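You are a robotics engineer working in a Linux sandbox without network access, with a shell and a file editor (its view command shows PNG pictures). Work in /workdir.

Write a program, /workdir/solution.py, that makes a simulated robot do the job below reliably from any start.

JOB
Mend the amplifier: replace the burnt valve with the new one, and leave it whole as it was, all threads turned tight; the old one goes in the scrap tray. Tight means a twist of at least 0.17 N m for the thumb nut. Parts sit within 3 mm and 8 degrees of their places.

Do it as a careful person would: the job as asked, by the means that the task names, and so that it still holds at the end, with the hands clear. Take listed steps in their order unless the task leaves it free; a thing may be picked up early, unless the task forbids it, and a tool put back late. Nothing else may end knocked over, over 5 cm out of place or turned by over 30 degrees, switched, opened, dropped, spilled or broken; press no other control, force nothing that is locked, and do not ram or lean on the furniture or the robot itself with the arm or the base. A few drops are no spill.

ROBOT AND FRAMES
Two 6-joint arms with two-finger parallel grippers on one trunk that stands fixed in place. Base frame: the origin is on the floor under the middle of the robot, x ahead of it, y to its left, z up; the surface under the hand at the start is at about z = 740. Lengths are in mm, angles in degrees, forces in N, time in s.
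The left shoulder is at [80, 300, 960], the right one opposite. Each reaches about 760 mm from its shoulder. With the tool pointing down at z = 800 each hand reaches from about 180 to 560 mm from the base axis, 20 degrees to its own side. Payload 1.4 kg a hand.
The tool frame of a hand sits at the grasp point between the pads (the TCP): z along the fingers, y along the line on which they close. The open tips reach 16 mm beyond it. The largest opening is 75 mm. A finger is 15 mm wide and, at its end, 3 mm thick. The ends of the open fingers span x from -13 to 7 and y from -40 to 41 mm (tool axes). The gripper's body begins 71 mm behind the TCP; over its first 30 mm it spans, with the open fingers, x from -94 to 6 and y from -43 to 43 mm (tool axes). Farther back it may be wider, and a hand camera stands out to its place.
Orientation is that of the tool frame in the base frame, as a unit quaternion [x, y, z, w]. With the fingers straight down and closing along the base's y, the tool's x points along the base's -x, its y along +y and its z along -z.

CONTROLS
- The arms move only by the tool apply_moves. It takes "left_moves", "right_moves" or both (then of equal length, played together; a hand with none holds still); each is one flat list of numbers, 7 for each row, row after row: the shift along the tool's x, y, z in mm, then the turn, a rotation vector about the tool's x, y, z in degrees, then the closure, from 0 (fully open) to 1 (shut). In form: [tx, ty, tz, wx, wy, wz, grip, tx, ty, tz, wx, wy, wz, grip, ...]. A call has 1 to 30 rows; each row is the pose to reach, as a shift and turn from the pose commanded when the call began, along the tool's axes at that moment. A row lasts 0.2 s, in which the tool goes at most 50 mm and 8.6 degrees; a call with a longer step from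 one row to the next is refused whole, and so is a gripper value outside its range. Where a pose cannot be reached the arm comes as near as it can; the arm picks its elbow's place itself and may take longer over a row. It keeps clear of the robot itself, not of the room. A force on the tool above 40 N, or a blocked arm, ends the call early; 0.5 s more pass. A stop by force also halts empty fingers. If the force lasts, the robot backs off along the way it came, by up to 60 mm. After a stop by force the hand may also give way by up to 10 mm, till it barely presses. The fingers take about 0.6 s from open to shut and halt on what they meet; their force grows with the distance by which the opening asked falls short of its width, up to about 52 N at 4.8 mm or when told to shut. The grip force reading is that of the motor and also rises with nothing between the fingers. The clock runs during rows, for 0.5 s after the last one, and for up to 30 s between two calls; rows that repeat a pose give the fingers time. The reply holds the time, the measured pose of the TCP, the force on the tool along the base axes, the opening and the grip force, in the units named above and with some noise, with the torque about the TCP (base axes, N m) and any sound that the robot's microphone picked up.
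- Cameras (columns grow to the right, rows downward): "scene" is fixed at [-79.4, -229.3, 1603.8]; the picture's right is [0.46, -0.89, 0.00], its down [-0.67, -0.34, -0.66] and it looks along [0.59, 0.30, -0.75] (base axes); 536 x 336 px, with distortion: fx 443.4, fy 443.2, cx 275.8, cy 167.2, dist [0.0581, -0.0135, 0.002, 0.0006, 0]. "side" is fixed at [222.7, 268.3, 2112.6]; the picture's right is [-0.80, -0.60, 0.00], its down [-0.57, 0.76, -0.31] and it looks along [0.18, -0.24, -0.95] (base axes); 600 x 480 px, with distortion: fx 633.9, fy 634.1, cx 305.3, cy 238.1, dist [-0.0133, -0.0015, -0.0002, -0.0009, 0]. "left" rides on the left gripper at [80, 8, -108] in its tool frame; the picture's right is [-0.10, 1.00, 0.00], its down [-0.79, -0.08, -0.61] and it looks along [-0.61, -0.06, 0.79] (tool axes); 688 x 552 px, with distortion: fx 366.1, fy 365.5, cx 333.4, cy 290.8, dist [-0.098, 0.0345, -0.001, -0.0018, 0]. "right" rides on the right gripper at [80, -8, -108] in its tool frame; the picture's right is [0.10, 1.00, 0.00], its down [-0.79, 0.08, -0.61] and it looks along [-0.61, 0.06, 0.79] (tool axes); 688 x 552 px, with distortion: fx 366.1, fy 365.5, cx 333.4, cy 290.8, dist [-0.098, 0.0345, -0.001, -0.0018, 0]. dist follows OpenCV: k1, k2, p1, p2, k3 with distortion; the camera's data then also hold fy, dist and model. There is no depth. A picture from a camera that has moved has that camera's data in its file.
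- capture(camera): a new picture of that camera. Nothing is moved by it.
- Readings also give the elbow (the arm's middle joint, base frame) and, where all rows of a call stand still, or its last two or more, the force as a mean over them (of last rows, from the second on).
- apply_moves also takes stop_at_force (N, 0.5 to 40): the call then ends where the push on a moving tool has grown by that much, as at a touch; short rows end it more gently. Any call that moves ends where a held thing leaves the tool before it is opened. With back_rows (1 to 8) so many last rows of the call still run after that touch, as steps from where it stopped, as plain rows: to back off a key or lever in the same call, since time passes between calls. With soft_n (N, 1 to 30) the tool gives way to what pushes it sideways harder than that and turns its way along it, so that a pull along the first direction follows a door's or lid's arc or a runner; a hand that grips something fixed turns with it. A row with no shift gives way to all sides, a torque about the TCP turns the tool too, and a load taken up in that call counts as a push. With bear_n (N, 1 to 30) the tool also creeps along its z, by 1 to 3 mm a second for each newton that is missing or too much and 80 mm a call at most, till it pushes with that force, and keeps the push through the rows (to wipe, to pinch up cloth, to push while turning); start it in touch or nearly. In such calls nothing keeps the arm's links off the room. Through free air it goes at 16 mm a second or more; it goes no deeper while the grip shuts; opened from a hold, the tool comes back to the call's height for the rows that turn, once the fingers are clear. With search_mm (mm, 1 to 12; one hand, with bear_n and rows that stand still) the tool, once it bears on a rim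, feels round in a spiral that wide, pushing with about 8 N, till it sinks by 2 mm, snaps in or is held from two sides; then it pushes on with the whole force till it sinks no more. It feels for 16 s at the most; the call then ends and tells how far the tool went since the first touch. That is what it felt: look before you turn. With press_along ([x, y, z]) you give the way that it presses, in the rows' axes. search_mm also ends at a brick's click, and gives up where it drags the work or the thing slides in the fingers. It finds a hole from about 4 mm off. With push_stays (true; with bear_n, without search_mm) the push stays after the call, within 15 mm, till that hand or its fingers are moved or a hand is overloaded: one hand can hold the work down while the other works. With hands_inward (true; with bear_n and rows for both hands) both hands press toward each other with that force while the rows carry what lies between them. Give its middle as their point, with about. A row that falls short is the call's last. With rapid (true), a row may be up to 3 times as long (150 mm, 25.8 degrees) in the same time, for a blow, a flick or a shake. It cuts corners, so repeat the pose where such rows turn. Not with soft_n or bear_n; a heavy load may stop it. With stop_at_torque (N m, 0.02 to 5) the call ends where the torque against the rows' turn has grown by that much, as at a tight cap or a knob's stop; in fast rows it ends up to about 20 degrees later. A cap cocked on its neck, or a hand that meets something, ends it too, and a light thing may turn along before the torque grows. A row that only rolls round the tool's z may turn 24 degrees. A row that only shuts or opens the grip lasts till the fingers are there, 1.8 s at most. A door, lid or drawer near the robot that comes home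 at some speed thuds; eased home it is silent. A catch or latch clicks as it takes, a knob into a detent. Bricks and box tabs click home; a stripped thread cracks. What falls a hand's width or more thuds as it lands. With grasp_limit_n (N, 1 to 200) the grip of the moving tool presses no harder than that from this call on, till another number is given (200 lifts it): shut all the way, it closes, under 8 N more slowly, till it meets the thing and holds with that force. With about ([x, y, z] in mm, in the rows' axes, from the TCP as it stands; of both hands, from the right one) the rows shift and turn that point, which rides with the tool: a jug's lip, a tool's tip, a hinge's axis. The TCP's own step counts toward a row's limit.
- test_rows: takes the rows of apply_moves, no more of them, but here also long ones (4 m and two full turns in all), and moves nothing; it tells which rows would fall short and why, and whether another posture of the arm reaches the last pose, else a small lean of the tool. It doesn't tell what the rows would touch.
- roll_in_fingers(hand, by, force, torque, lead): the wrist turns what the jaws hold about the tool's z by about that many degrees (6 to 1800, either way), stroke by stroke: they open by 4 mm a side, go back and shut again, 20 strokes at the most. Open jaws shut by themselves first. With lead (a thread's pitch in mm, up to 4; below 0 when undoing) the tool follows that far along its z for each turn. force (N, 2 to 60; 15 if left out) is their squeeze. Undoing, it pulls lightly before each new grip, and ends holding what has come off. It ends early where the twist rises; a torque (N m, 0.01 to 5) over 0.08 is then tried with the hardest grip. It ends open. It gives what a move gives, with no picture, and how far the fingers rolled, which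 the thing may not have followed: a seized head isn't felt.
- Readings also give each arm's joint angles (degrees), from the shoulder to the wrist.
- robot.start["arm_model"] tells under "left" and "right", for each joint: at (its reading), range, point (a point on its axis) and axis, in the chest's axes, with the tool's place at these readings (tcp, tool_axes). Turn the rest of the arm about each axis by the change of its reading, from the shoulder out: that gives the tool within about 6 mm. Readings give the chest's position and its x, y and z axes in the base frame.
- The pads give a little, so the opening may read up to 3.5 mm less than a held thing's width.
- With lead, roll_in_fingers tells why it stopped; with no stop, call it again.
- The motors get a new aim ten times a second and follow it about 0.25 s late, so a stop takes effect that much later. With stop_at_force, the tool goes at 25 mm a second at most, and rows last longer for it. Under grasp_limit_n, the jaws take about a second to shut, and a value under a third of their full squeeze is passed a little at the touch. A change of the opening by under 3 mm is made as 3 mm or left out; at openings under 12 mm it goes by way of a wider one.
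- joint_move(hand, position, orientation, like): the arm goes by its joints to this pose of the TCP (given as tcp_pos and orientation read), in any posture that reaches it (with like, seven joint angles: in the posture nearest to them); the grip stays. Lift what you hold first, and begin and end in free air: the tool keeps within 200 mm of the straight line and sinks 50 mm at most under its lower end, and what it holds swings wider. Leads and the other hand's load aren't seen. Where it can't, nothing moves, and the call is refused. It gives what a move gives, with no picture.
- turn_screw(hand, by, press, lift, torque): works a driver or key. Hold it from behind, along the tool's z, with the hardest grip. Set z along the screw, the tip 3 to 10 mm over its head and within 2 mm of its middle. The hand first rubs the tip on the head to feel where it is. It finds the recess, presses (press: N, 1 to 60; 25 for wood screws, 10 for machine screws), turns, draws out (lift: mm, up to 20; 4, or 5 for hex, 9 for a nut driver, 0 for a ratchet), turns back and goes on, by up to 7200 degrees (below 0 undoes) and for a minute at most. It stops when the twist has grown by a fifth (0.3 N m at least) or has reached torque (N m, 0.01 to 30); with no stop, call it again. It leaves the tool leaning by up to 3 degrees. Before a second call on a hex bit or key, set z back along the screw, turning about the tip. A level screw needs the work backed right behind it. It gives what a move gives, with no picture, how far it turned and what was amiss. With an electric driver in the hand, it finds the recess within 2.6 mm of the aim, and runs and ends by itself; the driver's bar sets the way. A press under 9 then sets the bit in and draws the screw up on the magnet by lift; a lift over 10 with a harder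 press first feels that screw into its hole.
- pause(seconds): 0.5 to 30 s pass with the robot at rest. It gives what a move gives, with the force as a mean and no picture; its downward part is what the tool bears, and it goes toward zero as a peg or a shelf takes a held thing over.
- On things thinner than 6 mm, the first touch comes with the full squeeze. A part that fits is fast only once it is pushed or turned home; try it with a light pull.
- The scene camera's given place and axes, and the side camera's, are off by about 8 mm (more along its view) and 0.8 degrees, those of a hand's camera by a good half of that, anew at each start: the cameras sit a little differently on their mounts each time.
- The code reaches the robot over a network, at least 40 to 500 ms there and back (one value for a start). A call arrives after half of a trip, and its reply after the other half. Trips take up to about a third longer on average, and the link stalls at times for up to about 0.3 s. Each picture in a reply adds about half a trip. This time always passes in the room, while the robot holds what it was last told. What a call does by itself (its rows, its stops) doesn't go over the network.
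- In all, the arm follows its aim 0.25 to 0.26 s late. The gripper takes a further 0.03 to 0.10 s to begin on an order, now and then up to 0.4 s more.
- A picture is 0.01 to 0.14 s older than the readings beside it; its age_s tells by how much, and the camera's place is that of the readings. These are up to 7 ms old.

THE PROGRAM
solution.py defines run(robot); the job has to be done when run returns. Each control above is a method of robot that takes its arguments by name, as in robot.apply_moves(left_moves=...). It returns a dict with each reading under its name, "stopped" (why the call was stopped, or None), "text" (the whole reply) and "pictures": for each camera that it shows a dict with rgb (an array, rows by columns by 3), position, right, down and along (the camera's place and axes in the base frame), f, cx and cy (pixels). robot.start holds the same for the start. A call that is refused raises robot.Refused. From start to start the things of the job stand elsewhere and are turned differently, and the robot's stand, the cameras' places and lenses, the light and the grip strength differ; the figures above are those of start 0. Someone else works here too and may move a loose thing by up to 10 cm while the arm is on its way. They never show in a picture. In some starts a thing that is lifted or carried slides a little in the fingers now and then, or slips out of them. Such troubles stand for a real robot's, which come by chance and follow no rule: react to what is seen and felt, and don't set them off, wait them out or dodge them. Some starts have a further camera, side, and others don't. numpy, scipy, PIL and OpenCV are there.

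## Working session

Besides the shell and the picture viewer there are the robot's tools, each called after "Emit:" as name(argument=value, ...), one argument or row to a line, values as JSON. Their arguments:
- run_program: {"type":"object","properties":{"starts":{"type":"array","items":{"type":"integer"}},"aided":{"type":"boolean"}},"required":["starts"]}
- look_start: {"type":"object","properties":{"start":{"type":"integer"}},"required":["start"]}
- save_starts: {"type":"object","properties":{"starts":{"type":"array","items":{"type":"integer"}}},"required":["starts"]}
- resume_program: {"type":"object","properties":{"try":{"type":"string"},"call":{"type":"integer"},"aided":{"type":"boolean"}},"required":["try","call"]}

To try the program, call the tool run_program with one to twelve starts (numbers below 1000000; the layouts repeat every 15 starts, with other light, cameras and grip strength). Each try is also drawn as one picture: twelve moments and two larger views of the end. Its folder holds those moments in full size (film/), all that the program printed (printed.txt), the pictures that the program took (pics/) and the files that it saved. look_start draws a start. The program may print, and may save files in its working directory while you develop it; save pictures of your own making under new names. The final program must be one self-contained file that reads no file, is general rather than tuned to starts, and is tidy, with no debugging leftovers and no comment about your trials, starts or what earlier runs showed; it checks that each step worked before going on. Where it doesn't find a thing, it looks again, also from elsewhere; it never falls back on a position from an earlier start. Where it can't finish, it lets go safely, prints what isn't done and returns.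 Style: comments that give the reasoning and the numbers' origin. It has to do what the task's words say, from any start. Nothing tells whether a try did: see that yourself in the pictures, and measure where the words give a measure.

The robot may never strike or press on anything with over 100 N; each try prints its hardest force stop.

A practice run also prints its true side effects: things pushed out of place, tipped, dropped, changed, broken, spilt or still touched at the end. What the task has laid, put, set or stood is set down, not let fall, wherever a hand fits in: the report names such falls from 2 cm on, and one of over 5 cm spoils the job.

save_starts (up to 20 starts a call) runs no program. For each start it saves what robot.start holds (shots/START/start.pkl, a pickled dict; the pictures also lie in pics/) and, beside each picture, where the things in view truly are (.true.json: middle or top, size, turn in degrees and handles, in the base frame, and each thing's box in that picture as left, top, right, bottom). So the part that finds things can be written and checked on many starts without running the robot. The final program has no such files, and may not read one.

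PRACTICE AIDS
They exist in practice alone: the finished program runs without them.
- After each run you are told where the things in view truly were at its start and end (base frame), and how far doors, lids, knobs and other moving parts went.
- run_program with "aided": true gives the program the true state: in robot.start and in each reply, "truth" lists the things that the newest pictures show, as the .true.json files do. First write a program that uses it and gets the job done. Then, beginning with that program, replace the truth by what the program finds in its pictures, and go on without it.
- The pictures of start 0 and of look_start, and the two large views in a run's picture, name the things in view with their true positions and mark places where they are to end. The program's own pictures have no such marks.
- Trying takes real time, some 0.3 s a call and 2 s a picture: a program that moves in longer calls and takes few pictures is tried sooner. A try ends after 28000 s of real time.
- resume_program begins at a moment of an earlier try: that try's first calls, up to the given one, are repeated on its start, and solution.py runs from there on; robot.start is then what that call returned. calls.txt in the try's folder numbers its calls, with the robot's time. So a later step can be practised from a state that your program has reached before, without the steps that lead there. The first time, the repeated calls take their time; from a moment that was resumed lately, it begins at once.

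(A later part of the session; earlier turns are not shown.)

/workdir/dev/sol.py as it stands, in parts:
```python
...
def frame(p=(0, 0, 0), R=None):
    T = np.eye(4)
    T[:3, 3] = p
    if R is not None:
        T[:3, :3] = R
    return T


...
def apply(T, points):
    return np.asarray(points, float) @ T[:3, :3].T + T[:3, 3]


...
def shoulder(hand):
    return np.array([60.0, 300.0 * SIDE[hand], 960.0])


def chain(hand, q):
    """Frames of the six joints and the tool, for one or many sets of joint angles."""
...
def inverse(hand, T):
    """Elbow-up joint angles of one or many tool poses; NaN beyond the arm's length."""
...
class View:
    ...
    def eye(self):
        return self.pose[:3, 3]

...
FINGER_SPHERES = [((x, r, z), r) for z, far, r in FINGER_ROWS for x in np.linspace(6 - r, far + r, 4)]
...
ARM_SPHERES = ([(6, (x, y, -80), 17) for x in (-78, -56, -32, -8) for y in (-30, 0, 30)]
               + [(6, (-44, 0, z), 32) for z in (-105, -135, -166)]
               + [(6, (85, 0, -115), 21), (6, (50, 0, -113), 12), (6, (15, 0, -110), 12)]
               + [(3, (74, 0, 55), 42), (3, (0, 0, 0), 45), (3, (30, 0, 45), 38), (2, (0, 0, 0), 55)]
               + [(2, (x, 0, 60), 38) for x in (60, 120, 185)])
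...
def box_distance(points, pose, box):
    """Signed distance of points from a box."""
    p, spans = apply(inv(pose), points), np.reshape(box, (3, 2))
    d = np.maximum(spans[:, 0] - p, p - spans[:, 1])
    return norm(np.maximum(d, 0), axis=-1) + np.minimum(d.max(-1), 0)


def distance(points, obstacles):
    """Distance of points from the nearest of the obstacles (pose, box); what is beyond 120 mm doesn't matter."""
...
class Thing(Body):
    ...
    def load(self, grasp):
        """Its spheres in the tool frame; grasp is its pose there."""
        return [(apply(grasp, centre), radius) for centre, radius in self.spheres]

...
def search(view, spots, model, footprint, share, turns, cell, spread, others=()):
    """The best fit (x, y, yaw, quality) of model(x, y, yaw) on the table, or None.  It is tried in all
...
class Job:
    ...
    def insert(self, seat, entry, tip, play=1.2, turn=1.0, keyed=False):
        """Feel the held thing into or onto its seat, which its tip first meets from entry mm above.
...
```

```bash
cd /workdir; cat src/60_nuts.py src/80_steps.py src/90_run.py
```

```text
    # -- the nuts
    # The far nut is out of reach with the fingers straight down, so they are pitched forward and the
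    # hand swings about the stud in strokes.

    NUT_POINT = np.array([-0.5, 0, 10])    # between the tips, which then stay 2.5 mm above the cage
    NUT_PITCH = 20
    NUT_FORCE = 25

    def nut_hold(self, head, yaw):
        return tool_at(head, attitude(self.outward(head) + yaw, self.NUT_PITCH), self.NUT_POINT)

    def swing(self, head):
        """Half the widest stroke that the joints allow."""
        for half in range(90, 20, -5):
            poses = [self.nut_hold(head + dz * UP, yaw) for yaw in np.linspace(-half, half, 9) for dz in (0, 35)]
            if slack(self.arm.joints_for(poses)).min() > 4:
                return half
        raise Trouble("a nut is out of reach")

    def sweep(self, head, start, end, lift=lambda share: 0):
        """Poses of a stroke; lift gives the height over the head for each share of it."""
        shares = np.linspace(0, 1, int(abs(end - start) / 7.5) + 2)[1:]
        return [self.nut_hold(head + lift(s) * UP, start + s * (end - start)) for s in shares]

    def reach_nut(self, nut, end):
        """Bring the open fingers round a nut on its stud, at one end (1 or -1) of the strokes.
        Returns the nut's head and the yaw there."""
        head = apply(nut.pose, NUT_HEAD)
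        yaw = end * self.swing(head)
        self.arm.open_to(nut.opening)
        self.travel(self.nut_hold(head + 35 * UP, yaw))
        view = self.look()
        nut.pose = self.near_chassis(view, apply(inv(self.amp), head)) @ inv(self.amp) @ nut.pose
        if found := self.match(view, [nut], [0.4, 0.4, 1, 0, 0, 0], head):
            nut.pose = found.motion @ nut.pose
        head = apply(nut.pose, NUT_HEAD)
        self.arm.approach(self.nut_hold(head, yaw), self.NUT_POINT, level=1.5, turn=3)
        return head, yaw

    def grip_nut(self, nut, force):
        if not nut.fills(self.arm.grip(force)):
            raise Trouble("the fingers missed a nut")

    def swing_back(self, nut, head, yaw):
        """Open and go back to the stroke's start, a little higher so that the tips don't drag."""
        self.arm.open_to(nut.opening)
        now = (apply(self.arm.pose, self.NUT_POINT) - head)[2]
        self.arm.follow(self.sweep(head, -yaw, yaw, lambda share: np.interp(share, (0, 0.8, 1), (max(now, 4), 4, 0))))
        self.arm.settle(self.nut_hold(head, yaw), self.NUT_POINT, level=2, height=3, turn=3, tries=3)

    def comes_off(self, head, start, end):
        """A stroke that ends with a pull of 9 mm.  On its thread the nut lets the hand follow by 3."""
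        arm = self.arm
        low = np.r_[head[:2], apply(arm.pose, self.NUT_POINT)[2]]
        pull = [self.nut_hold(low + dz * UP, end) for dz in (3, 6, 9)]
        arm.follow(self.sweep(low, start, end) + pull, learn=False)
        LOG("stroke", apply(arm.pose, self.NUT_POINT) - low, arm.opening)
        return apply(arm.pose, self.NUT_POINT)[2] > low[2] + 5

    def unscrew(self, nut):
        head, yaw = self.reach_nut(nut, -1)
        self.tight = [other for other in self.tight if other is not nut]
        # The thread has a pitch of 1 mm and lets go after a little over six turns.
        for _ in range(9 * 180 // -yaw):
            self.grip_nut(nut, self.NUT_FORCE)
            if self.comes_off(head, yaw, -yaw):
                nut.pose = frame(apply(self.arm.pose, self.NUT_POINT) - NUT_HEAD)
                self.take(nut)
                return self.rise(20)
            head[2] -= yaw / 180
            nut.pose = raised(nut.pose, -yaw / 180)
            self.swing_back(nut, head, yaw)
        raise Trouble("a nut doesn't come off")

    def screwing_hold(self, nut):
        holds = turned(np.eye(4), 10) @ tool_at(NUT_HEAD, attitude(0, self.NUT_PITCH), self.NUT_POINT)
        merit = self.rate(nut.pose @ holds, nut, 30)
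        return merit.max(), holds[merit.argmax()]

    def pick_fallen_nut(self, nut):
        """Take it so that it can be put down as nearly upright as may be.  Near the table the hand can
        only pitch from -30 to 48 degrees, so from its head a nut gets onto its hub by way of its rim."""
        points = (self.NUT_POINT, 0), ((3, 0, 13), 0.1), ((-2, 0, 13), 0.1)    # the tips' middle and corners
        grips = list(itertools.product(range(-180, 180, 6), points, (10.5, 7.5)))
        holds = turned(np.eye(4), 15) @ [[tool_at(height * UP, attitude(0, pitch), point)] for pitch, (point, _), height in grips]
        costs = [[max(-30 - pitch, pitch - 48, 0) / 60 + abs(pitch - 10) / 400 + cost - height / 60] for pitch, (_, cost), height in grips]
        merit = self.rate(nut.pose @ holds, nut, self.lift_of(nut))
        score = np.where(merit > (-0.9 if self.on_amplifier(nut) else 0), merit / 3 - costs, -9)
        best = np.unravel_index(score.argmax(), score.shape)
        LOG("  nut hold", merit[best], costs[best[0]], (nut.pose @ holds[best])[:3, 2], holds[best][:3, 2], (merit > -0.9).sum())
        if score[best] == -9:
            return self.drag(nut)
        self.pick(nut, holds[best], 35)
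        self.rise(self.lift_of(nut))

    def nut_places(self, nut):
        """Free places for the held nut, near by and out of the cage's way, in the attitudes that the
        hand can give it there; and their costs.  It rights itself from a tilt of some 25 degrees."""
        spots = np.mgrid[-240:241:15, -230:60:15, TABLE:TABLE + 1].reshape(3, -1).T
        places = apply(self.room, spots)
        gaps = self.free_places(nut, np.array([frame(place) for place in places]))
        costs = (np.maximum(40 - gaps, 0) / 60 + np.maximum(-110 - spots[:, 1], 0) / 250
                 + norm(places[:, :2] - nut.pose[:2, 3], axis=1) / 1000)
        good = [i for i in np.argsort(costs) if gaps[i] > 15]
        if not good:
            raise Trouble("no room for a nut")
        good = good[:10] + good[10:130:6]
        out = self.outward(places[good[0]])
        turns = np.array([attitude(out + yaw, pitch) for yaw in range(-90, 91, 18) for pitch in range(-36, 53, 4)]) @ self.grasp[:3, :3]
        tilts = np.degrees(np.arccos(np.clip(turns[:, 2, 2], -1, 1)))
        # The finger tips may reach lower than the nut; then it is let go from a few millimetres up.
        tips = [apply(inv(self.grasp), (x, 0, 16)) - NUT_HEAD for x in (-5, 6)]
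        heights = np.maximum(nut.rest_height(turns), 2.5 - (turns[:, 2] @ np.transpose(tips)).min(1))
        poses = np.array([tool_at(height * UP, R, NUT_HEAD) for height, R in zip(heights, turns)])[tilts < tilts.min() + 30]
        return (np.array([frame(places[i]) for i in good])[:, None] @ poses,
                costs[good, None] - costs[good[0]] + (tilts[tilts < tilts.min() + 30] - tilts.min()) / 25)

    def carry_nut(self, goal):
        """Straight up, level across and straight down, so that if it slips it lands flat and stays near."""
        ends = self.arm.pose, goal
        top = max(pose[2, 3] for pose in ends)
        for pose in ends:
            if top - pose[2, 3] > 50 and slack(self.arm.joints_for(corner := raised(pose, top - pose[2, 3]))) > 3:
                self.travel(corner)
        self.travel(goal)

    def park_nut(self, nut):
        """Stand a nut on the open table, from the hand or from wherever it has fallen."""
        for _ in range(7):
            if self.held:
                self.check_grasp()
                self.put_down()
                self.forget(nut)
            if nut not in self.things:
                self.retrieve(nut)
            if self.on_table(nut) and self.screwing_hold(nut)[0] > 0.1:
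                return
            self.note_bare(self.view_of(apply(self.room, (0, -130, TABLE)), reach=(260, 360)))
            self.pick_fallen_nut(nut)
        raise Trouble("a nut can't be stood up")

    def remove_nut(self, nut, side):
        if self.seated(nut, self.stud(side)):
            self.note_bare(self.view_of(apply(self.room, (60 * side, -130, TABLE)), reach=(260, 360)))
            self.unscrew(nut)
        self.park_nut(nut)

    def start_nut(self, nut, side):
        """Take a nut from the table, slip it over a stud and turn it onto the thread."""
        arm = self.arm
        self.park_nut(nut)
        self.pick(nut, self.screwing_hold(nut)[1], 40, turn=0)
        self.rise(25)
        seat = raised(self.stud(side), THREAD)
        seat = seat @ placed(0, 0, self.outward(seat[:, 3]) + 180 - bearing((seat @ inv(self.grasp))[:2, 0]))
        self.carry_nut(raised(seat, STUD_LEAD + 25) @ inv(self.grasp))
        arm.line(raised(seat, STUD_LEAD + 14) @ inv(self.grasp), step=3)
        view = self.check_grasp(plain=0)
        seat = self.near_chassis(view, (side * STUD_X, 0, STUD_TOP)) @ inv(self.amp) @ seat
        self.insert(seat, STUD_LEAD, (0, 0, 0), play=0.8)
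        self.lower(seat)
        head, end = apply(arm.pose, self.NUT_POINT), -self.swing(apply(seat, NUT_HEAD))
        arm.follow(self.sweep(head, 0, end + 5), learn=False)
        self.press(-nut.weight)
        if self.comes_off(head, end + 5, end):
            raise Trouble("a nut doesn't take the thread")
        self.let_go()
        nut.pose = raised(self.stud(side), THREAD + end / 360)
        self.back_off()

    def screw_down(self, nut):
        """Run a nut down and tighten it, till the twist is 0.28 N m above that of the free strokes.
        That is the 0.17 N m asked for and well over twice the scatter of the joints' friction.
        The fingers slip round the knurled head at about 0.01 N m for each newton of grip, which
        limits the twist; it swells and ebbs every 30 degrees, so it is read every 8."""
        arm = self.arm
        head, yaw = self.reach_nut(nut, 1)
        free, force, down = [], 40, self.amp[2, 3] + CAGE_TOP
        for _ in range(10 * 180 // yaw):
            near = nut.pose[2, 3] < down + 2 and len(free) >= 3
            self.grip_nut(nut, force if near else 20)
            marks = np.r_[yaw, np.arange(32 * near, -1, -8) - yaw]
            for start, end in zip(marks, marks[1:]):
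                arm.follow(self.sweep(head, start, end), learn=False)
                if not near:
                    free.append(arm.twist)
                twist = arm.twist - np.median(free)
                LOG("  down", end, force, nut.pose[2, 3], apply(arm.pose, self.NUT_POINT) - head, arm.opening, twist, TRUE(self, nut))
                if near and twist >= 0.28:
                    arm.relax()
                    arm.open_to(nut.opening)
                    nut.pose = raised(nut.pose, down - nut.pose[2, 3])
                    self.tight.append(nut)
                    self.back_off()
                    return print("a nut is tight at %.2f N m" % twist)
                force += 2 * (near and twist > 0.1)
            drop = min(yaw / 180, nut.pose[2, 3] - down)
            head[2] -= drop
            nut.pose = raised(nut.pose, -drop)
            self.swing_back(nut, head, yaw)
        raise Trouble("a nut doesn't get tight")

    def replace_nut(self, nut, side):
        if not self.seated(nut, self.stud(side)):
            self.start_nut(nut, side)
        if nut not in self.tight:
            self.screw_down(nut)

    # -- the cage
    # Its lower edge has to rise 109 mm to clear the studs.

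    CAGE_LIFT = 125

    def cage_holds(self):
        most = 30 if self.cage.is_level(self.cage.pose) else 60
        tilts = np.array([(end, pitch, lean) for end in (0, 180) for pitch in range(-10, 51, 10) for lean in range(-most, most + 1, 10)])
        holds = [tool_at(HANDLE, attitude(*tilt), (-2, 0, 6)) for tilt in tilts]
        return np.array(holds)[:, None], norm(tilts[:, 1:] * (1, 1.5), axis=1) / (5 * most)

    def cage_places(self):
        """Free places in front of the amplifier; the narrower, the more they cost."""
        places = np.array([self.room @ placed(x, y, yaw, TABLE - DECK) for x in range(-150, 200, 25)
                           for y in range(-270, -100, 20) for yaw in range(-60, 61, 15)])
        gaps = self.free_places(self.cage, places)
        LOG("  cage places", np.sort(gaps)[::-1][[0, 20, 100]])
        good = np.argsort(-gaps)[:150]
        good = good[gaps[good] > 20]
        if not len(good):
            raise Trouble("no room for the cage")
        return places[good], np.maximum(60 - gaps[good], 0) / 60

    def carry_cage(self, place):
        """Straight up by the handle from where it is, righting it on the way, and level across to above a place."""
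        arm, start = self.arm, self.arm.pose @ self.grasp
        above = tool_at(np.r_[apply(start, HANDLE)[:2], HANDLE[2] + self.CAGE_LIFT], rot(z=bearing(start[:2, 0])), HANDLE)
        arm.line(above @ inv(self.grasp), step=7, learn=False)
        arm.line(raised(place, self.CAGE_LIFT - place[2, 3]) @ inv(self.grasp), step=15, learn=False)

    def cage_hold(self, places, costs=0.0):
        lifts = self.CAGE_LIFT + HANDLE[2] - apply(self.cage.pose, HANDLE)[2], self.CAGE_LIFT - places[0, 2, 3]
        merit, hold = self.best_hold(self.cage, *self.cage_holds(), places, lifts, costs)
        if merit < -0.9:
            raise Trouble("no grip on the cage")
        return hold

    def park_cage(self):
        """Stand it on the open table, from the amplifier, from the hand or from wherever it has fallen."""
        cage = self.cage
        if not self.held:
            if self.on_table(cage) and cage.room(cage.pose, self.chassis.boxes()) > 20:
                return
            self.note_bare(self.view_of(apply(self.room, (0, -190, TABLE)), reach=(260, 360)))
            self.pick(cage, self.cage_hold(*self.cage_places()), 50, turn=0.6)
        self.closed = False
        places, costs = self.cage_places()
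        place = self.best_place(cage, self.grasp, places, self.CAGE_LIFT + DECK - TABLE, costs)[1]
        LOG("  cage place", apply(inv(self.amp), place[:3, 3]), wrap(bearing(place[:2, 0]) - bearing(self.amp[:2, 0])))
        self.carry_cage(place)
        self.arm.line(raised(place, 30) @ inv(self.grasp), step=15, learn=False)
        self.set_down(place)
        self.confirm(cage, 2, 1)
        LOG("  parked", TRUE(self, cage))

    def lower_cage(self):
        cage, arm = self.cage, self.arm
        self.park_cage()
        hold = self.cage_hold(self.amp[None])
        # The cage will hide the chassis, so measure that first, from where the hand is going to be.
        arm.open_to(FULL_OPENING)
        self.travel(raised(self.amp, 25) @ hold)
        self.shift_amplifier(self.near_chassis(self.look(), (0, 0, 850)))
        self.pick(cage, hold, 50, turn=1)
        self.carry_cage(self.amp)
        self.check_grasp()
        entry = STUD_TOP - CAGE_TOP + 2
        arm.line(raised(self.amp, entry + 12) @ inv(self.grasp), step=6, learn=False)
        self.check_grasp(plain=0)
        self.insert(self.amp, entry, CAGE_TOP * UP, turn=0.35)
        self.lower(self.amp, 4, within=3)
        self.let_go()
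        cage.pose = self.amp
        self.back_off()

    def replace_cage(self):
        # If it has slipped, it may have dropped home by itself; on a stud's tip that end is 15 mm higher.
        ends = apply(inv(self.amp) @ self.cage.pose, [(x, 0, CAGE_TOP) for x in (-STUD_X, STUD_X)])
        if self.held or norm(ends - [(x, 0, CAGE_TOP) for x in (-STUD_X, STUD_X)], axis=1).max() > 5:
            self.lower_cage()
        self.confirm(self.cage, 1, 0.3)
        self.cage.pose, self.closed = self.amp, True
        LOG("  cage on", TRUE(self, self.cage))

    # -- when something goes wrong

    def recover(self, missing):
        """Get the hand free, and stop trusting the place of what has gone missing."""
        arm, thing = self.arm, self.held
        if thing and not thing.fills(arm.opening):
            thing.pose = arm.pose @ self.grasp
            self.held, arm.load, missing = None, [], thing
        if missing not in (None, self.chassis, self.held):
            self.lose(missing)
        if self.held:
            # What doesn't follow a pull of 20 mm (8 N) is fast in a socket or on a thread.
            low = arm.pose
            self.press(-thing.weight)
            if slack(arm.joints_for(raised(low, 20))) > 0:
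                self.rise(20, step=4)
                if arm.pose[2, 3] < low[2, 3] + 8:
                    self.let_go()
        if not self.held:
            arm.effort = NO_EFFORT
            arm.relax()
            arm.open_to(max(arm.opening, 36))
            self.back_off()
            if missing is self.chassis:
                self.locate_amplifier()

    def regain(self):
        """Find what is lost.  The burnt valve may already be where it belongs."""
        if self.lost is self.old and self.tray_is_filled():
            self.lost, self.scrapped = None, True
        elif self.lost:
            self.retrieve(self.lost)

    def put_down(self):
        """Leave the held thing on a free part of the table."""
        thing = self.held
        if thing is self.cage:
            return self.park_cage()
        if thing in self.nuts:
            places, costs = self.nut_places(thing)
        else:
            places = np.array([lying(*apply(self.room, (x, y, 0))[:2], yaw)
                               for x in range(-300, 130, 30) for y in range(-260, -80, 30) for yaw in range(0, 360, 20)])
            places, costs = turned(places[np.argsort(-self.free_places(thing, places))[:200]], 15), 0.0
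        merit, place = self.best_place(thing, self.grasp, places, 30, costs)
        if merit < -0.9:
            raise Trouble("no place for the %s" % thing.name)
        self.set_down(place)

    def clear_hand(self):
        if self.held:
            self.put_down()
        self.travel(frame((280, 300 * SIDE[self.arm.hand], 985), attitude(0, 10)))

    def attempt(self, name, step, *arguments, tries=6, seek=True):
        """Each step can be begun anew from whatever state a failed try has left.  Returns whether it worked."""
        for _ in range(tries):
            try:
                trouble, self.trouble = self.trouble, None
                if trouble and self.things:
                    self.recover(getattr(trouble, "missing", None))
                if seek:
                    self.regain()
                step(*arguments)
                return True
            except Exception as trouble:    # whatever it is, the arm must not be left in the work
                self.trouble = trouble
                print("%s: %s" % (name, trouble))
        return False

    # -- the whole job

    def on_nuts(self, name, step):
        """Do a step for both nuts.  One that has fallen out of sight or reach is left for later."""
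        for nut, side in zip(self.nuts, (1, -1)):
            if not self.attempt(name, step, nut, side, tries=4):
                if self.held or self.seated(nut, self.stud(side)):
                    return False
                self.lost = None
        return True

    def mend(self):
        do = self.attempt
        ready = (do("finding the amplifier", self.find_work) and do("measuring the arm", self.calibrate)
                 and do("finding the loose parts", self.survey) and do("standing the new valve", self.stand_valve))
        # A nut that has fallen behind the cage can only be got at with the cage off.  If that happens
        # while the nuts go back on, it takes a second round.
        for _ in range(2):
            ready = (ready and self.on_nuts("taking off a nut", self.remove_nut) and do("taking off the cage", self.park_cage)
                     and do("scrapping the burnt valve", self.scrap_valve) and do("fitting the new valve", self.fit_valve)
                     and self.on_nuts("gathering a nut", lambda nut, _: self.park_nut(nut)))
            at_hand = all(self.on_table(nut) for nut in self.nuts)
            ready = ready and do("putting back the cage", self.replace_cage) and self.on_nuts("screwing on a nut", self.replace_nut)
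            if not ready or not at_hand or len(self.tight) == len(self.nuts):
                break
        if self.arm:
            do("clearing the hand", self.clear_hand, seek=False)

    def undone(self):
        states = {"the burnt valve is not in the tray": self.scrapped, "the new valve is not fitted": self.fitted,
                  "the cage is not on": self.closed, "a nut is not on tight": len(self.tight) == len(self.nuts),
                  "the hand is not clear": not self.trouble}
        return [what for what, done in states.items() if not done]


def run(robot):
    job = Job(robot)
    job.mend()
    print("NOT DONE: " + "; ".join(job.undone()) if job.undone() else "The amplifier is mended.")
```

```bash
cd /workdir; cat solution.py | tail -60; python3 - <<'E'
import pickle
d=pickle.load(open('runs/042_start0/probe.pkl','rb'))
print(len(d))
for p,t in d[:6]: print(p.shape, t[:400])
E
```

```text
    def settle(self, goal, point=(0, 0, 0), level=0.4, height=1.6, turn=1.0, tries=8):
        """Nudge the tool onto a pose, till the given point of it is within the tolerances."""
        weight = 1 / np.array([level, level, height, turn, turn, turn])
        boost = np.zeros((2, 6))
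        for attempt in range(tries + 1):
            miss = weight * motion_of(goal @ inv(self.pose), apply(self.pose, point))
            if attempt == tries or max(norm(miss[:2]), abs(miss[2]), norm(miss[3:])) < 1:
                break
            # Each joint that moves adds its own jerk, so take the set that is likely to end nearest.
            J = tool_slopes(self.hand, self.q, point) * weight[:, None]
            plans = []
            for bits in range(1, 64):
                A = J * (bits >> np.arange(6) & 1)
                step = np.linalg.solve(A.T @ A + np.diag(0.1 * (A * A).sum(0) + 1e-6), A.T @ miss)
                plans.append((norm(miss - A @ step) ** 2 + norm(A * self.JERK) ** 2, step))
            step = min(plans, key=lambda plan: plan[0])[1]
            way, before = np.sign(step.round(4)), self.q
            step = step + np.abs(way) * (self.trail + way * self.BACKLASH)
            # A steady aim makes a joint stick and then jump.  A push of two rows moves it by about
            # 0.6 of what the push has beyond the friction, and can be as small as needed.
            side = (way > 0).astype(int), np.arange(6)
            push = np.where(way, step / 0.6 + self.lead(way) + way * boost[side], self.middle)
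            self.send([before + push] * 2 + [before + step + self.middle] * 2)
            boost[side] += 0.8 * np.clip(way * (before + step - self.q), -0.3, 0.3)
        LOG("  settle", attempt, miss / weight)
        return attempt < tries

    def relax(self):
        """Take the aim back to where the joints are, so that they push on nothing."""
        self.send([self.q + self.middle])

    def open_to(self, opening):
        self.closure = float(np.clip(1 - opening / FULL_OPENING, 0, 1))
        self.send([self.aim])

    def grip(self, force):
        """Shut with a limited force; returns the opening."""
        self.closure = 1.0
        self.send([self.q + self.middle] * 2, grasp_limit_n=force)
        return self.opening


import pickle
def run(robot):
    rng=np.random.default_rng(0);out=[]
    arm=Arm(robot,"right");T0=arm.reading
    for i in range(400):
        y=rng.uniform(-400,100);z=rng.choice([rng.uniform(750,850),rng.uniform(750,1000)])
        R=attitude(bearing((200,y+300))+rng.uniform(-100,100),rng.uniform(-30,55),rng.uniform(-30,30))
        poses=np.array([frame((x,y,z),R) for x in np.arange(400,100,-10)])
        q=inverse("right",poses);ok=np.cumprod(slack(q)>1).astype(bool)
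        if ok.sum()<8: continue
        steps=inv(T0)@poses[ok]
        rows=np.c_[steps[:,:3,3],rotvec(steps),np.zeros(len(steps))]
        try: r=robot.test_rows(right_moves=rows.ravel().tolist())
        except robot.Refused as x: r=dict(text="REF "+str(x))
        out.append((poses[ok],r["text"]))
    pickle.dump(out,open("probe.pkl","wb"))
    print(len(out),out[0][1][:600],out[1][1][:600])
315
(30, 4, 4) right hand would fall short: row 20, 21, 22, 23, 24, 25, 26, 27, 28, 29, 30 (row 20: the arm would meet the robot's body; short by 5.0 mm and 0.0 degrees; no clear posture reaches the last pose from here)
(30, 4, 4) right hand would fall short: row 24, 25, 26, 27, 28, 29, 30 (row 24: the arm would meet the robot's body; short by 12.0 mm and 0.0 degrees; no clear posture reaches the last pose from here)
(30, 4, 4) right hand would fall short: row 26, 27, 28, 29, 30 (row 26: the arm would meet the robot's body; short by 13.0 mm and 0.0 degrees; no clear posture reaches the last pose from here)
(30, 4, 4) every row is in reach
(30, 4, 4) right hand would fall short: row 16, 17, 18, 19, 20, 21, 22, 23, 24, 25, 26, 27, 28, 29, 30 (row 16: the arm would meet the robot's body; short by 13.0 mm and 0.0 degrees; no clear posture reaches the last pose from here)
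(30, 4, 4) right hand would fall short: row 19, 20, 21, 22, 23, 24, 25, 26, 27, 28, 29, 30 (row 19: the arm would meet the robot's body; short by 4.0 mm and 0.0 degrees; no clear posture reaches the last pose from here)
```

```bash
cd /workdir; cat build.py; cat dev/wrap.py; cat dev/exp1.py dev/exp2.py; cat dev/exp.txt; cat dev/ev.sh dev/nl.sh dev/st.py
```

```text
"""build.py [RUN K [LAST]] -> dev solution.py (restoring RUN's state before step K; RUN '-' = none); build.py final ; build.py off RUN K -> offline replay in /workdir/off"""
import sys,glob,ast,os,shutil,pickle
src=''.join(open(f).read() for f in sorted(glob.glob('/workdir/src/*.py')))
a=sys.argv[1:]
def dev(rep,k,last=99): return src+(open('/workdir/dev/exp%s.py'%os.environ['EXP']).read() if os.environ.get('EXP') else '')+open('/workdir/dev/wrap.py').read().replace('REPLAY',repr(rep)).replace('UPTO',repr(k)).replace('LAST',str(last))
if a[:1]==['final']:
    lines=src.split('\n');drop=set()
    for n in ast.walk(ast.parse(src)):
        if isinstance(n,ast.Expr) and isinstance(n.value,ast.Call) and getattr(n.value.func,'id','') in('LOG','SHOW'): drop|=set(range(n.lineno-1,n.end_lineno))
    out='\n'.join(l for i,l in enumerate(lines) if i not in drop);ast.parse(out);assert 'TRUTH' not in out and 'TRUE(' not in out
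    open('/workdir/solution.py','w').write(out)
elif a[:1]==['off']:
    shutil.rmtree('/workdir/off',ignore_errors=True);os.makedirs('/workdir/off');os.chdir('/workdir/off')
    open('off.py','w').write(dev(a[1],a[2] if a[2:] else 0));import runpy;runpy.run_path('off.py')['run'](None)
else:
    rep=a[0] if a and a[0]!='-' else None
    open('/workdir/solution.py','w').write(dev(rep,a[1] if a else 0,int(a[2]) if a[2:] else 99))
    for r,k in zip(rep.split(','),a[1].split(',')*20) if rep else []: print('resume',r,'call',pickle.load(open('/workdir/runs/%s/state_%s.pkl'%(r,k),'rb'))['n'])
os.environ.pop('EXP',0);open('/workdir/dev/sol.py','w').write(dev(None,0))


# ======== development wrapper
import pickle as _pk, os as _os, time as _time, traceback as _tb
np.set_printoptions(precision=2, suppress=True, linewidth=200)
_W = dict(n=0, quiet=False, t=0, f=None, shown=0, truth=None)
def LOG(*a):
    if _W["f"] is None: _W["f"] = open("log.txt", "w")
    a = [round(float(x), 2) if isinstance(x, (float, np.floating)) else x for x in a]
    import builtins; builtins.print("[%d %.0fs]" % (_W["n"], _W["t"]), *a, file=_W["f"], flush=True)
def TRUTH(name):
    return [t for t in _W["truth"] or [] if name in t["name"]]
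def MINE(job):
    if "M" not in _W:
        c = [t for t in job.robot.start["truth"] if t["name"] == "valve cage"][0]
        M = job.room @ inv(placed(*c["centre"][:2], c["yaw"]))
        if not job.things: return M
        _W["M"] = M
    return _W["M"]
def TRUE(job, thing):
    """truth minus belief of a thing's centre, and both tilts"""
    name, centre = {"cage": ("valve cage", (0, 0, 860)), "nut": ("thumb nut", (0, 0, 7))}.get(thing.name, (thing.name, (0, 0, 32)))
    pose = job.arm.pose @ job.grasp if job.held is thing else thing.pose
    ts = [t for t in _W["truth"] or [] if name in t["name"] and "centre" in t]
    if not ts: return None
    off = lambda t: apply(MINE(job), t["centre"]) - apply(pose, centre)
    t = min(ts, key=lambda t: norm(off(t)))
    return "off %s z %d tilt %s/%.1f yaw %d/%d" % (off(t).round(1), t["centre"][2], t.get("tilt"), between(pose[:3, 2], UP), t["yaw"], bearing(pose[:2, 0]))
def SHOW(tag, view, found, *more):
    im = cv2.LUT(view.rgb[..., ::-1].copy(), (255 * (np.arange(256) / 255) ** .7).astype(np.uint8))
    cv2.drawContours(im, cv2.findContours(view.hidden, cv2.RETR_LIST, cv2.CHAIN_APPROX_SIMPLE)[0], -1, (120, 60, 0), 1)
    for f in (found,) + more:
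        if f:
            for p, w, s in zip(view.project(apply(f.motion, f.outline.points)), f.weights, f.seen):
                if s: cv2.circle(im, tuple(np.int32(p * 16)), 10, (0, 255, 0) if w > .25 else (255, 0, 255), -1, cv2.LINE_AA, 4)
    _os.makedirs("dbg", exist_ok=True); _W["shown"] += 1
    if found:
        px = view.project(apply(found.motion, found.outline.points)); c = (px.min(0) + px.max(0)) / 2; h = max((px.max(0) - px.min(0)).max() / 2 + 25, 60); k = 230 / h
        z = cv2.warpAffine(cv2.LUT(view.rgb[..., ::-1].copy(), (255 * (np.arange(256) / 255) ** .7).astype(np.uint8)), np.array([[k, 0, (h - c[0]) * k], [0, k, (h - c[1]) * k]]), (460, 460), flags=cv2.INTER_CUBIC)
        for p, w, s in zip((px - c + h) * k, found.weights, found.seen):
            if s: cv2.circle(z, tuple(np.int32(p * 16)), 16, (0, 255, 0) if w > .25 else (255, 0, 255), -1, cv2.LINE_AA, 4)
        cv2.putText(z, "%d %s %.2f" % (_W["n"], tag, found.quality), (3, 14), 0, .5, (0, 255, 255)); cv2.imwrite("dbg/z%04d_%03d.jpg" % (_W["n"], _W["shown"]), z, [1, 93])
    cv2.imwrite("dbg/%04d_%03d_%s.jpg" % (_W["n"], _W["shown"], tag), im, [1, 93])
def _watch(job, r):
    import copy
    arm = copy.copy(job.arm); arm.read(r); pose = arm.pose; last = _W.setdefault("last", {})
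    for t in r["truth"]:
        if "centre" not in t or t["name"] == "leaflet": continue
        c = apply(MINE(job), t["centre"]).round(1); name = t["name"]
        near = norm(c - pose[:3, 3]) < (90 if "cage" in name else 60)
        mine = job.held is not None and job.held.name in name and near
        if name == "thumb nut":
            mine = mine and norm(c - pose[:3, 3]) < 25
            if mine: name = "held nut"
            else:
                old = last.setdefault("nuts", [])
                if len(old) > 1 and not near and not any(norm(c - o) < 9 for o in old): LOG("EVENT nut at", c, "tilt", t.get("tilt"))
                old.append(c) if not any(norm(c - o) < 2 for o in old) else None
                continue
        rel = apply(inv(pose), c)
        if name in last:
            n, c0, rel0, mine0, near0, t0 = last[name]
            if mine and mine0 and _W["n"] - n < 4:
                if norm(rel - rel0) > 3 and arm.closure == 1: LOG("EVENT slide", name, (rel - rel0).round(1), "z", c[2], "tilt", t0.get("tilt"), t.get("tilt"))
            elif name != "held nut" and not mine0 and not mine and norm(c - c0) > (12 if near or near0 else 3): LOG("EVENT moved", name, c0, c, t0.get("yaw"), t.get("yaw"), "since", n, "hand", pose[:3, 3].round())
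            elif name != "held nut" and mine0 and not mine and norm(c - c0) > 19: LOG("EVENT fell", name, c0, c, t.get("tilt"))
        last[name] = (_W["n"], c, rel, mine, near, t)
class _Done(BaseException): pass
class _Robot:
    def __init__(s, robot, replay=None):
        s.robot, s.log = robot, []
        s.old = _pk.load(open("/workdir/runs/%s/log.pkl" % replay, "rb")) if replay else None
        s.start = s.old["start"] if replay else robot.start
        s.Refused = robot.Refused if robot else RuntimeError
        _W["truth"] = s.start.get("truth")
    def __getattr__(s, name):
        def call(**kw):
            _W["n"] += 1
            if s.robot is None:
                if _W["n"] > len(s.old["log"]): raise _Done()
                e = s.old["log"][_W["n"] - 1]
                if e["name"] != name: LOG("replay differs", e["name"], name); raise _Done()
                r = e["r"]
            else:
                try: r = getattr(s.robot, name)(**kw)
                except s.Refused as x: r = dict(refused=str(x))
            s.log.append(dict(name=name, kw=kw, r=r))
            if "refused" in r: LOG("REFUSED", name, r["refused"]); raise s.Refused(r["refused"])
            _W["t"] = r.get("time", _W["t"]); _W["truth"] = r.get("truth", _W["truth"])
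            x = [l for l in r["text"].split("\n") if not l.startswith(("left_", "right_", "chest", "time", "taken")) and "joints allow" not in l]
            if x: LOG("  TEXT", name, x)
            if "left_tcp_pos" in r and r.get("truth") and _W.get("job") and _W["job"].things: _watch(_W["job"], r)
            return r
        return call
def _freeze(job):
    seen = {}
    def f(x):
        if isinstance(x, (Arm, Thing)):
            if id(x) not in seen:
                seen[id(x)] = None
                seen[id(x)] = (type(x).__name__, {k: f(v) for k, v in x.__dict__.items() if k not in ("robot", "fixed_edges", "edge_points")})
            return ("@", id(x))
        if isinstance(x, Exception): return None
        if isinstance(x, list): return [f(v) for v in x]
        if isinstance(x, dict): return {k: f(v) for k, v in x.items() if k != "pictures"}
        return x
    return dict(job=f({k: v for k, v in job.__dict__.items() if k != "robot"}), seen=seen, n=_W["n"])
def _thaw(job, st):
    objs = {i: Arm(job.robot, d["hand"]) if c == "Arm" else Thing(d["name"], d["pose"]) for i, (c, d) in st["seen"].items()}
    def f(x):
        if isinstance(x, tuple) and len(x) == 2 and isinstance(x[0], str) and x[0] == "@": return objs[x[1]]
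        if isinstance(x, list): return [f(v) for v in x]
        if isinstance(x, dict): return {k: f(v) for k, v in x.items()}
        return x
    for i, (c, d) in st["seen"].items():
        if c == "Arm": d.setdefault("sure", True)
    for i, (c, d) in st["seen"].items(): objs[i].__dict__.update({k: f(v) for k, v in d.items() if c == "Arm" or k not in MODELS[d["name"]]})
    for o in objs.values():
        if isinstance(o, Arm):
            o.robot = job.robot
            if o.sent is None: o.sent, o.sure = o.q, False
    job.__dict__.update(f(st["job"])); _W["n"] = st["n"]
_run, _attempt, _look = run, Job.attempt, Job.look
def _save(job, tag):
    _pk.dump(dict(_freeze(job), k=_W["k"]), open("state_%s.pkl" % tag, "wb"))
def _marked_look(job):
    if "k" in _W: _save(job, "c%d" % _W["n"])
    return _look(job)
Job.look = _marked_look
_retrieve = Job.retrieve
def _marked_retrieve(job, thing):
    if "k" in _W: job.lose(thing); _save(job, "r%d" % _W["n"])
    return _retrieve(job, thing)
Job.retrieve = _marked_retrieve
def run(robot, replay=REPLAY, first=UPTO):
    if replay and "," in replay:
        i = [x.split("_")[1] for x in replay.split(",")].index(_os.path.basename(_os.getcwd()).split("_")[1])
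        replay, first = replay.split(",")[i], (str(first).split(",") * 20)[i]
    r = _Robot(robot, replay); t = _time.time()
    S = dict(k=-1, begin=0)
    def attempt(job, name, step, *args, **kw):
        S["k"] += 1; k = S["k"]
        if k == 0:
            _W["job"] = job
            if replay and str(first) != "0":
                st = _pk.load(open("/workdir/runs/%s/state_%s.pkl" % (replay, first), "rb"))
                _thaw(job, st); r.log = r.old["log"][:_W["n"]]; S["begin"] = st["k"] if "k" in st else int(first)
                _W["truth"] = r.log[-1]["r"].get("truth")
        if k < S["begin"]: return True
        if k >= LAST: raise _Done()
        _W["k"] = k; _save(job, k); LOG("STEP", k, name, "call", _W["n"], "real", _time.time() - t)
        if "_hook" in globals(): _hook(job, k)
        return _attempt(job, name, step, *args, **kw)
    Job.attempt = attempt
    def _print(*a):
        import sys, builtins
        x = sys.exc_info()[1]
        if isinstance(x, Trouble): LOG("TROUBLE", x, [f.name for f in _tb.extract_tb(x.__traceback__)][1:])
        elif x: LOG("CRASH", _tb.format_exc())
        else: LOG("PRINT", *a)
        builtins.print(*a)
    globals()["print"] = _print
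    try: _run(r)
    except _Done: LOG("replay ends")
    except Trouble as x: print(x)
    except Exception: LOG(_tb.format_exc()); print(_tb.format_exc()[-600:])
    finally:
        LOG("real time", _time.time() - t)
        if robot: _pk.dump(dict(start=r.start, log=r.log), open("log.pkl", "wb"))


# ======== experiment: let things fall on purpose
import os as _os
_E = dict(k=None, left=None, rng=np.random.default_rng(int(_os.path.basename(_os.getcwd()).split("start")[-1])))
_RANGE = {3: (40, 330), 4: (30, 280), 5: (30, 280), 6: (130, 420), 7: (45, 380), 8: (40, 330), 11: (120, 430), 12: (30, 280), 13: (30, 280)}
_STEPS = eval(open("/workdir/dev/exp.txt").read())[int(_os.path.basename(_os.getcwd()).split("start")[-1])]
def _hook(job, k):
    _E["left"] = None
    if k in _STEPS:
        _E["left"] = _STEPS[k] or _E["rng"].uniform(*_RANGE[k]); LOG("EXP will drop after", _E["left"])
_send = Arm.send
def _dropping_send(self, aims, **options):
    if self.load and _E["left"] is not None and self.closure == 1:
        path = [self.aim]
        for a in aims:
            n = int(norm((forward(self.hand, a) - forward(self.hand, path[-1]))[:3, 3]) / 8) + 1
            path += list(np.linspace(path[-1], a, n + 1)[1:])
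        far = np.cumsum(norm(np.diff(forward(self.hand, np.array(path))[:, :3, 3], axis=0), axis=1))
        if far[-1] > _E["left"] and far[-1] > 14:
            i = int(np.searchsorted(far, _E["left"])) + 1; _E["left"] = None
            _send(self, path[1:i + 1:2] + [path[i]])
            load, self.load = self.load, []
            job = _W["job"]; LOG("EXP drops", job.held.name, apply(inv(job.amp), apply(self.pose @ job.grasp, job.held.middle)))
            self.open_to(60); _send(self, [self.aim] * 5); self.grip(30); self.load = load
            self.aim, self.sent, self.sure = self.q, self.q, False
            t = [t for t in _W["truth"] or [] if job.held.name in t["name"] and "centre" in t]
            LOG("EXP fell", [(apply(inv(job.amp), apply(MINE(job), x["centre"])).round(), x.get("tilt")) for x in t])
            raise Trouble("dropped on purpose")
        if far[-1] > 14: _E["left"] -= far[-1]
    return _send(self, aims, **options)
Arm.send = _dropping_send


# ======== experiment: let a nut fall again and again
import os as _os
def _hook(job, k):
    if k != 5: return
    rng = np.random.default_rng(int(_os.path.basename(_os.getcwd()).split("start")[-1]) + 1000)
    nut, arm = job.nuts[0], job.arm
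    for i in range(7):
        if not _attempt(job, "parking", job.park_nut, nut): break
        LOG("EXP parked", TRUE(job, nut))
        def drop():
            job.pick(nut, job.screwing_hold(nut)[1], 40, turn=0); job.rise(25)
            for _ in range(200):
                p = apply(job.amp, (rng.uniform(-110, 110), rng.uniform(-110, -52), rng.uniform(790, 920)))
                goal = frame(p, attitude(job.outward(p) + rng.uniform(-40, 40), rng.uniform(-30, 70), rng.uniform(-20, 20)))
                q = arm.joints_for(goal)
                if slack(q) > 5 and arm.clearance(q, job.obstacles())[0] > 10: break
            job.travel(goal)
            job.let_go(); job.robot.pause(seconds=2); job.lose(nut)
            LOG("EXP drops", apply(inv(job.amp), nut.pose[:3, 3]), between(nut.pose[:3, 2], UP))
        if not _attempt(job, "dropping", drop, tries=2): break
    else:
        _attempt(job, "parking", job.park_nut, nut); LOG("EXP parked", TRUE(job, nut))
    raise _Done()
{45:{3:0,4:0,6:0}, 46:{5:0,7:0,11:0}, 47:{4:0,8:0,12:0}, 48:{3:0,7:0,13:0}, 49:{5:0,6:0,8:0}, 51:{7:0,11:0,12:0}}
#!/bin/bash
for d in /workdir/runs/$1*; do echo "== $(basename $d)"; grep -e TROUBLE -e CRASH -e "EVENT [nmf]" -e retrieved -e "EXP [df]" $2 $d/log.txt | sed "s/np.float64//g; s/array//g; s/  */ /g; s/the arm stopped: stopped in//; s/; the commanded pose is now the measured one//; s/(the readings.*stop)//; s/'//g" | cut -c1-${W:-170}; done
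#!/bin/bash
grep -e examine -e retrieved -e "EXP" -e TROUBLE -e CRASH -e "nut hold" -e "drag" -e "grip nut" -e "EVENT [smf]" /workdir/runs/$1/log.txt | sed "s/np.float64//g; s/array//g; s/  */ /g; s/\([0-9]\.[0-9][0-9]\)[0-9]*/\1/g; s/{0: \([-0-9]*\), 15: [-0-9]*, 30: [-0-9]*, 45: \([-0-9]*\), 60: [-0-9]*, 75: [-0-9]*, 90: \([-0-9]*\), .*135: \([-0-9]*\), .*180: \([-0-9]*\)}/U\1 L\2 R\3 x\4 I\5/" | cut -c1-${W:-150}
"""load(RUN,K) -> job restored from a checkpoint (offline)"""
import sys,pickle,os
sys.path.insert(0,'/workdir/dev')
os.makedirs('/workdir/off',exist_ok=True); os.chdir('/workdir/off')
import sol
from sol import *
def load(run,k):
    r=sol._Robot(None,run); job=Job(r)
    st=pickle.load(open('/workdir/runs/%s/state_%s.pkl'%(run,k),'rb')); sol._thaw(job,st); sol._W['job']=job
    sol._W['truth']=r.old['log'][st['n']-1]['r'].get('truth')
    sol.LOG=lambda *a: print(*a)
    return job
```

```bash
cd /workdir; python3 build.py >/dev/null; cat > dev/body.py <<'E'
import sys,pickle,re
sys.path.insert(0,'/workdir/dev')
from st import *
d=pickle.load(open('/workdir/runs/042_start0/probe.pkl','rb'))
from collections import Counter
print(Counter(re.sub(r'[\d.,]+','',t)[-120:].replace('  ','') for p,t in d))
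parts=[(6,(x,s*(y+37.5),z),r) for (x,y,z),r in FINGER_SPHERES for s in (1,-1)]+[(i,c,r) for i,c,r in ARM_SPHERES]
def sph(T):
    F=chain('right',inverse('right',T))
    return np.array([apply(F[i],c) for i,c,r in parts]),np.array([r for i,c,r in parts])
bad=[];ok=[]
for p,t in d:
    m=re.search(r"\(row (\d+): the arm would meet the robot's body; short by ([\d.]+)",t)
    if m:
        k=int(m.group(1))-1
        T=p[k].copy();T[0,3]+=float(m.group(2))
        bad.append((T,p[k])); ok+=list(p[:k])
    elif 'every' in t: ok+=list(p)
print(len(bad),len(ok))
box=(-150,140,-450,450,0,900)
rows=[]
for T,Tb in bad:
    c,r=sph(Tb); g=box_distance(c,np.eye(4),box)-r; i=g.argmin()
    rows.append((g[i],i,*c[i],r[i],*Tb[:3,3]))
rows=np.array(sorted(rows))
print(len(parts)); print(rows[-70:].round()); print(np.percentile(rows[:,0],[0,10,25,50,75,90,100]))
pickle.dump((bad,ok),open('/workdir/dev/body.pkl','wb'))
E
python3 dev/body.py
```

```text
Counter({"(row : the arm would meet the robot's body; short bymm anddegrees; no clear posture reaches the last pose from here)": 228, 'every row is in reach': 48, 's; no clear posture reaches the last pose from here; it does with the tool turned by [--] degrees about the base axes)': 17, 'es; no clear posture reaches the last pose from here; it does with the tool turned by [-] degrees about the base axes)': 13, 'ees; no clear posture reaches the last pose from here; it does with the tool turned by [] degrees about the base axes)': 5, '; no clear posture reaches the last pose from here; it does with the tool turned by [- - -] degrees about the base axes)': 3, "(row : the arm would meet the robot's body; short bymm anddegrees; another posture of the arm reaches the last pose)": 1})
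267 5719
89
[[  18.    6.  159. -245.  826.    2.  200. -238.  822.]
 [  18.   79.  179. -171.  850.   21.  290. -257.  827.]
 [  18.   62.  169. -117.  842.   11.  250. -145.  765.]
 [  18.   62.  161. -126.  920.   11.  200. -131.  811.]
 [  18.    0.  159.   95.  797.    2.  200.   85.  794.]
 [  18.   79.  179. -294.  857.   21.  280. -392.  834.]
 [  18.   79.  179.  -85.  803.   21.  280. -186.  792.]
 [  18.   63.  169. -406.  846.   11.  240. -316.  832.]
 [  18.   79.  179.   45.  804.   21.  310.   69.  753.]
 [  18.   56.  169. -275.  879.   11.  200. -332.  837.]
 [  18.   79.  179.    0.  868.   21.  310.  -33.  821.]
 [  18.   79.  179. -150.  848.   21.  270. -257.  821.]
 [  18.   79.  179.  102.  862.   21.  310.   81.  809.]
 [  18.    1.  160. -396.  841.    2.  180. -359.  845.]
 [  18.   79.   22. -193.  939.   21.  160. -230.  928.]
 [  18.   78.  188.   84.  915.   32.  270.   90.  764.]
 [  18.   57.  169. -307.  863.   11.  230. -278.  825.]
 [  19.   56.  170.   59.  817.   11.  230.   74.  771.]
 [  19.   79.  180.  -46.  826.   21.  300.  -20.  753.]
 [  19.   79.  180.   13.  831.   21.  290.  -61.  779.]
 [  19.   62.  170. -178.  828.   11.  270. -224.  793.]
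 [  19.   56.  170. -271.  865.   11.  210. -270.  799.]
 [  19.   62.  170.  -76.  846.   11.  240. -112.  761.]
 [  19.   56.  170. -304.  858.   11.  200. -368.  826.]
 [  19.    0.  161. -245.  807.    2.  180. -269.  836.]
 [  19.   62.  170.   81.  847.   11.  270.   28.  823.]
 [  20.   83.  167. -337.  958.   45.  310. -335.  763.]
 [  20.    0.  161.  -64.  853.    2.  190.  -93.  845.]
 [  20.   57.  171. -256.  825.   11.  210. -224.  767.]
 [  20.   56.  171. -208.  869.   11.  240. -232.  844.]
 [  20.   62.  171.  -81.  886.   11.  210.  -82.  777.]
 [  20.    1.  145. -215.  921.    2.  140. -186.  951.]
 [  20.   79.  125. -431.  941.   21.  180. -368.  825.]
 [  21.   57.  172. -275.  869.   11.  220. -246.  816.]
 [  21.   56.  172. -377.  853.   11.  210. -363.  787.]
 [  21.   56.  172.  -87.  862.   11.  210. -147.  832.]
 [  21.   56.  172. -173.  844.   11.  240. -169.  807.]
 [  21.   57.  172.   10.  880.   11.  190.   70.  834.]
 [  21.   57.  172. -247.  851.   11.  230. -267.  804.]
 [  22.   79.  174. -147.  925.   21.  230. -143.  793.]
 [  22.   79.  183.    9.  843.   21.  250.  -81.  754.]
 [  22.   79.  183.  -33.  843.   21.  250. -150.  794.]
 [  22.   62.  173.   92.  836.   11.  270.   54.  786.]
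 [  22.   79.  183.   82.  852.   21.  260.  -16.  783.]
 [  22.   62.  173. -106.  801.   11.  280. -139.  772.]
 [  23.   79.  135. -261.  944.   21.  260. -329.  929.]
 [  23.   62.  174.  164.  805.   11.  240.   79.  762.]
 [  23.   62.  174.  -50.  850.   11.  250.  -25.  766.]
 [  23.   79.  104. -227.  944.   21.  230. -261.  886.]
 [  24.   79.  185.  -53.  846.   21.  290. -144.  815.]
 [  24.   62.  175.   67.  838.   11.  280.   31.  806.]
 [  24.   56.  175. -290.  860.   11.  230. -292.  806.]
 [  24.    1.  134. -326.  925.    2.  170. -316.  944.]
 [  24.   79.  185. -156.  845.   21.  260. -277.  828.]
 [  25.   56.  176.   20.  841.   11.  210.   45.  777.]
 [  25.   79.  186. -140.  878.   21.  240. -246.  799.]
 [  25.   56.  176. -327.  804.   11.  220. -364.  752.]
 [  25.   57.  176. -315.  845.   11.  220. -306.  782.]
 [  25.   62.  176.  -58.  823.   11.  250. -130.  771.]
 [  25.   56.  176. -224.  819.   11.  220. -252.  762.]
 [  26.   56.  177.   51.  867.   11.  220.   70.  806.]
 [  28.   56.  179. -195.  834.   11.  210. -162.  772.]
 [  32.   79.  136. -308.  953.   21.  200. -289.  826.]
 [  38.    0.  165. -227.  930.    2.  150. -261.  950.]
 [  42.   32.  187. -214.  903.    5.  190. -260.  892.]
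 [  46.   49.  174. -351.  943.    9.  230. -324.  924.]
 [  48.    0.  127. -289.  950.    2.  150. -322.  961.]
 [  50.    1.  124. -247.  952.    2.  140. -223.  982.]
 [  55.   79.  134. -304.  976.   21.  220. -279.  865.]
 [ 101.   79.   97. -283. 1022.   21.  230. -301.  973.]]
[-45.34 -24.44  -2.46  12.22  17.74  21.9  101.07]
```

```bash
cd /workdir; cat >> dev/body.py <<'E'
S=frame(shoulder('right'))
for B in ([(np.eye(4),(-150,170,-480,480,0,925)),(S,(-60,90,-85,85,-60,100))],[(np.eye(4),(-150,170,-480,480,0,925)),(S,(-60,105,-90,90,-60,100))]):
    gb=np.array([(distance(sph(Tb)[0],B)-sph(Tb)[1]).min() for T,Tb in bad]); go=np.array([(distance(sph(T)[0],B)-sph(T)[1]).min() for T in ok[::5]])
    print(np.sort(gb)[-12:].round(), (go<7).mean())
E
python3 dev/body.py | tail -2; python3 - <<'E'
import json,glob,numpy as np
for s in range(15):
    t=json.load(open(glob.glob('/workdir/shots/%d/pics/*scene*.true.json'%s)[0]))
    t=t if isinstance(t,list) else t.get('things',t)
    print(s,[(x['name'][:7],np.round(x.get('centre',x.get('top',[0,0]))[:2]).astype(int).tolist()) for x in t if x['name'] in('valve cage','new valve','scrap tray') or 'stand' in x['name']])
E
```

```text
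[-7. -6. -6. -6. -6. -5. -5. -5. -5. -5. -4. -2.] 0.29895104895104896
[-7. -7. -6. -6. -6. -5. -5. -5. -5. -5. -4. -2.] 0.31643356643356646
0 [('valve c', [425, -170]), ('new val', [414, -79])]
1 [('valve c', [425, -170]), ('new val', [393, -86])]
2 [('valve c', [460, -206]), ('new val', [447, -79])]
3 [('valve c', [471, 130]), ('new val', [363, 336]), ('scrap t', [587, 348])]
4 [('valve c', [471, 230]), ('new val', [394, 358]), ('scrap t', [545, 430])]
5 [('valve c', [471, 130]), ('new val', [397, 322]), ('scrap t', [608, 340])]
6 [('valve c', [425, -170]), ('new val', [345, -95])]
7 [('valve c', [425, -170]), ('new val', [408, -69])]
8 [('valve c', [425, -170]), ('new val', [504, 4])]
9 [('valve c', [425, -241]), ('new val', [457, -106])]
10 [('valve c', [425, -170]), ('new val', [402, -28])]
11 [('valve c', [425, -170]), ('new val', [537, 53])]
12 [('valve c', [421, 180]), ('new val', [346, 298]), ('scrap t', [557, 405])]
13 [('valve c', [425, -170]), ('new val', [516, 58]), ('scrap t', [365, -39])]
14 [('valve c', [425, -170]), ('new val', [403, -17])]
```

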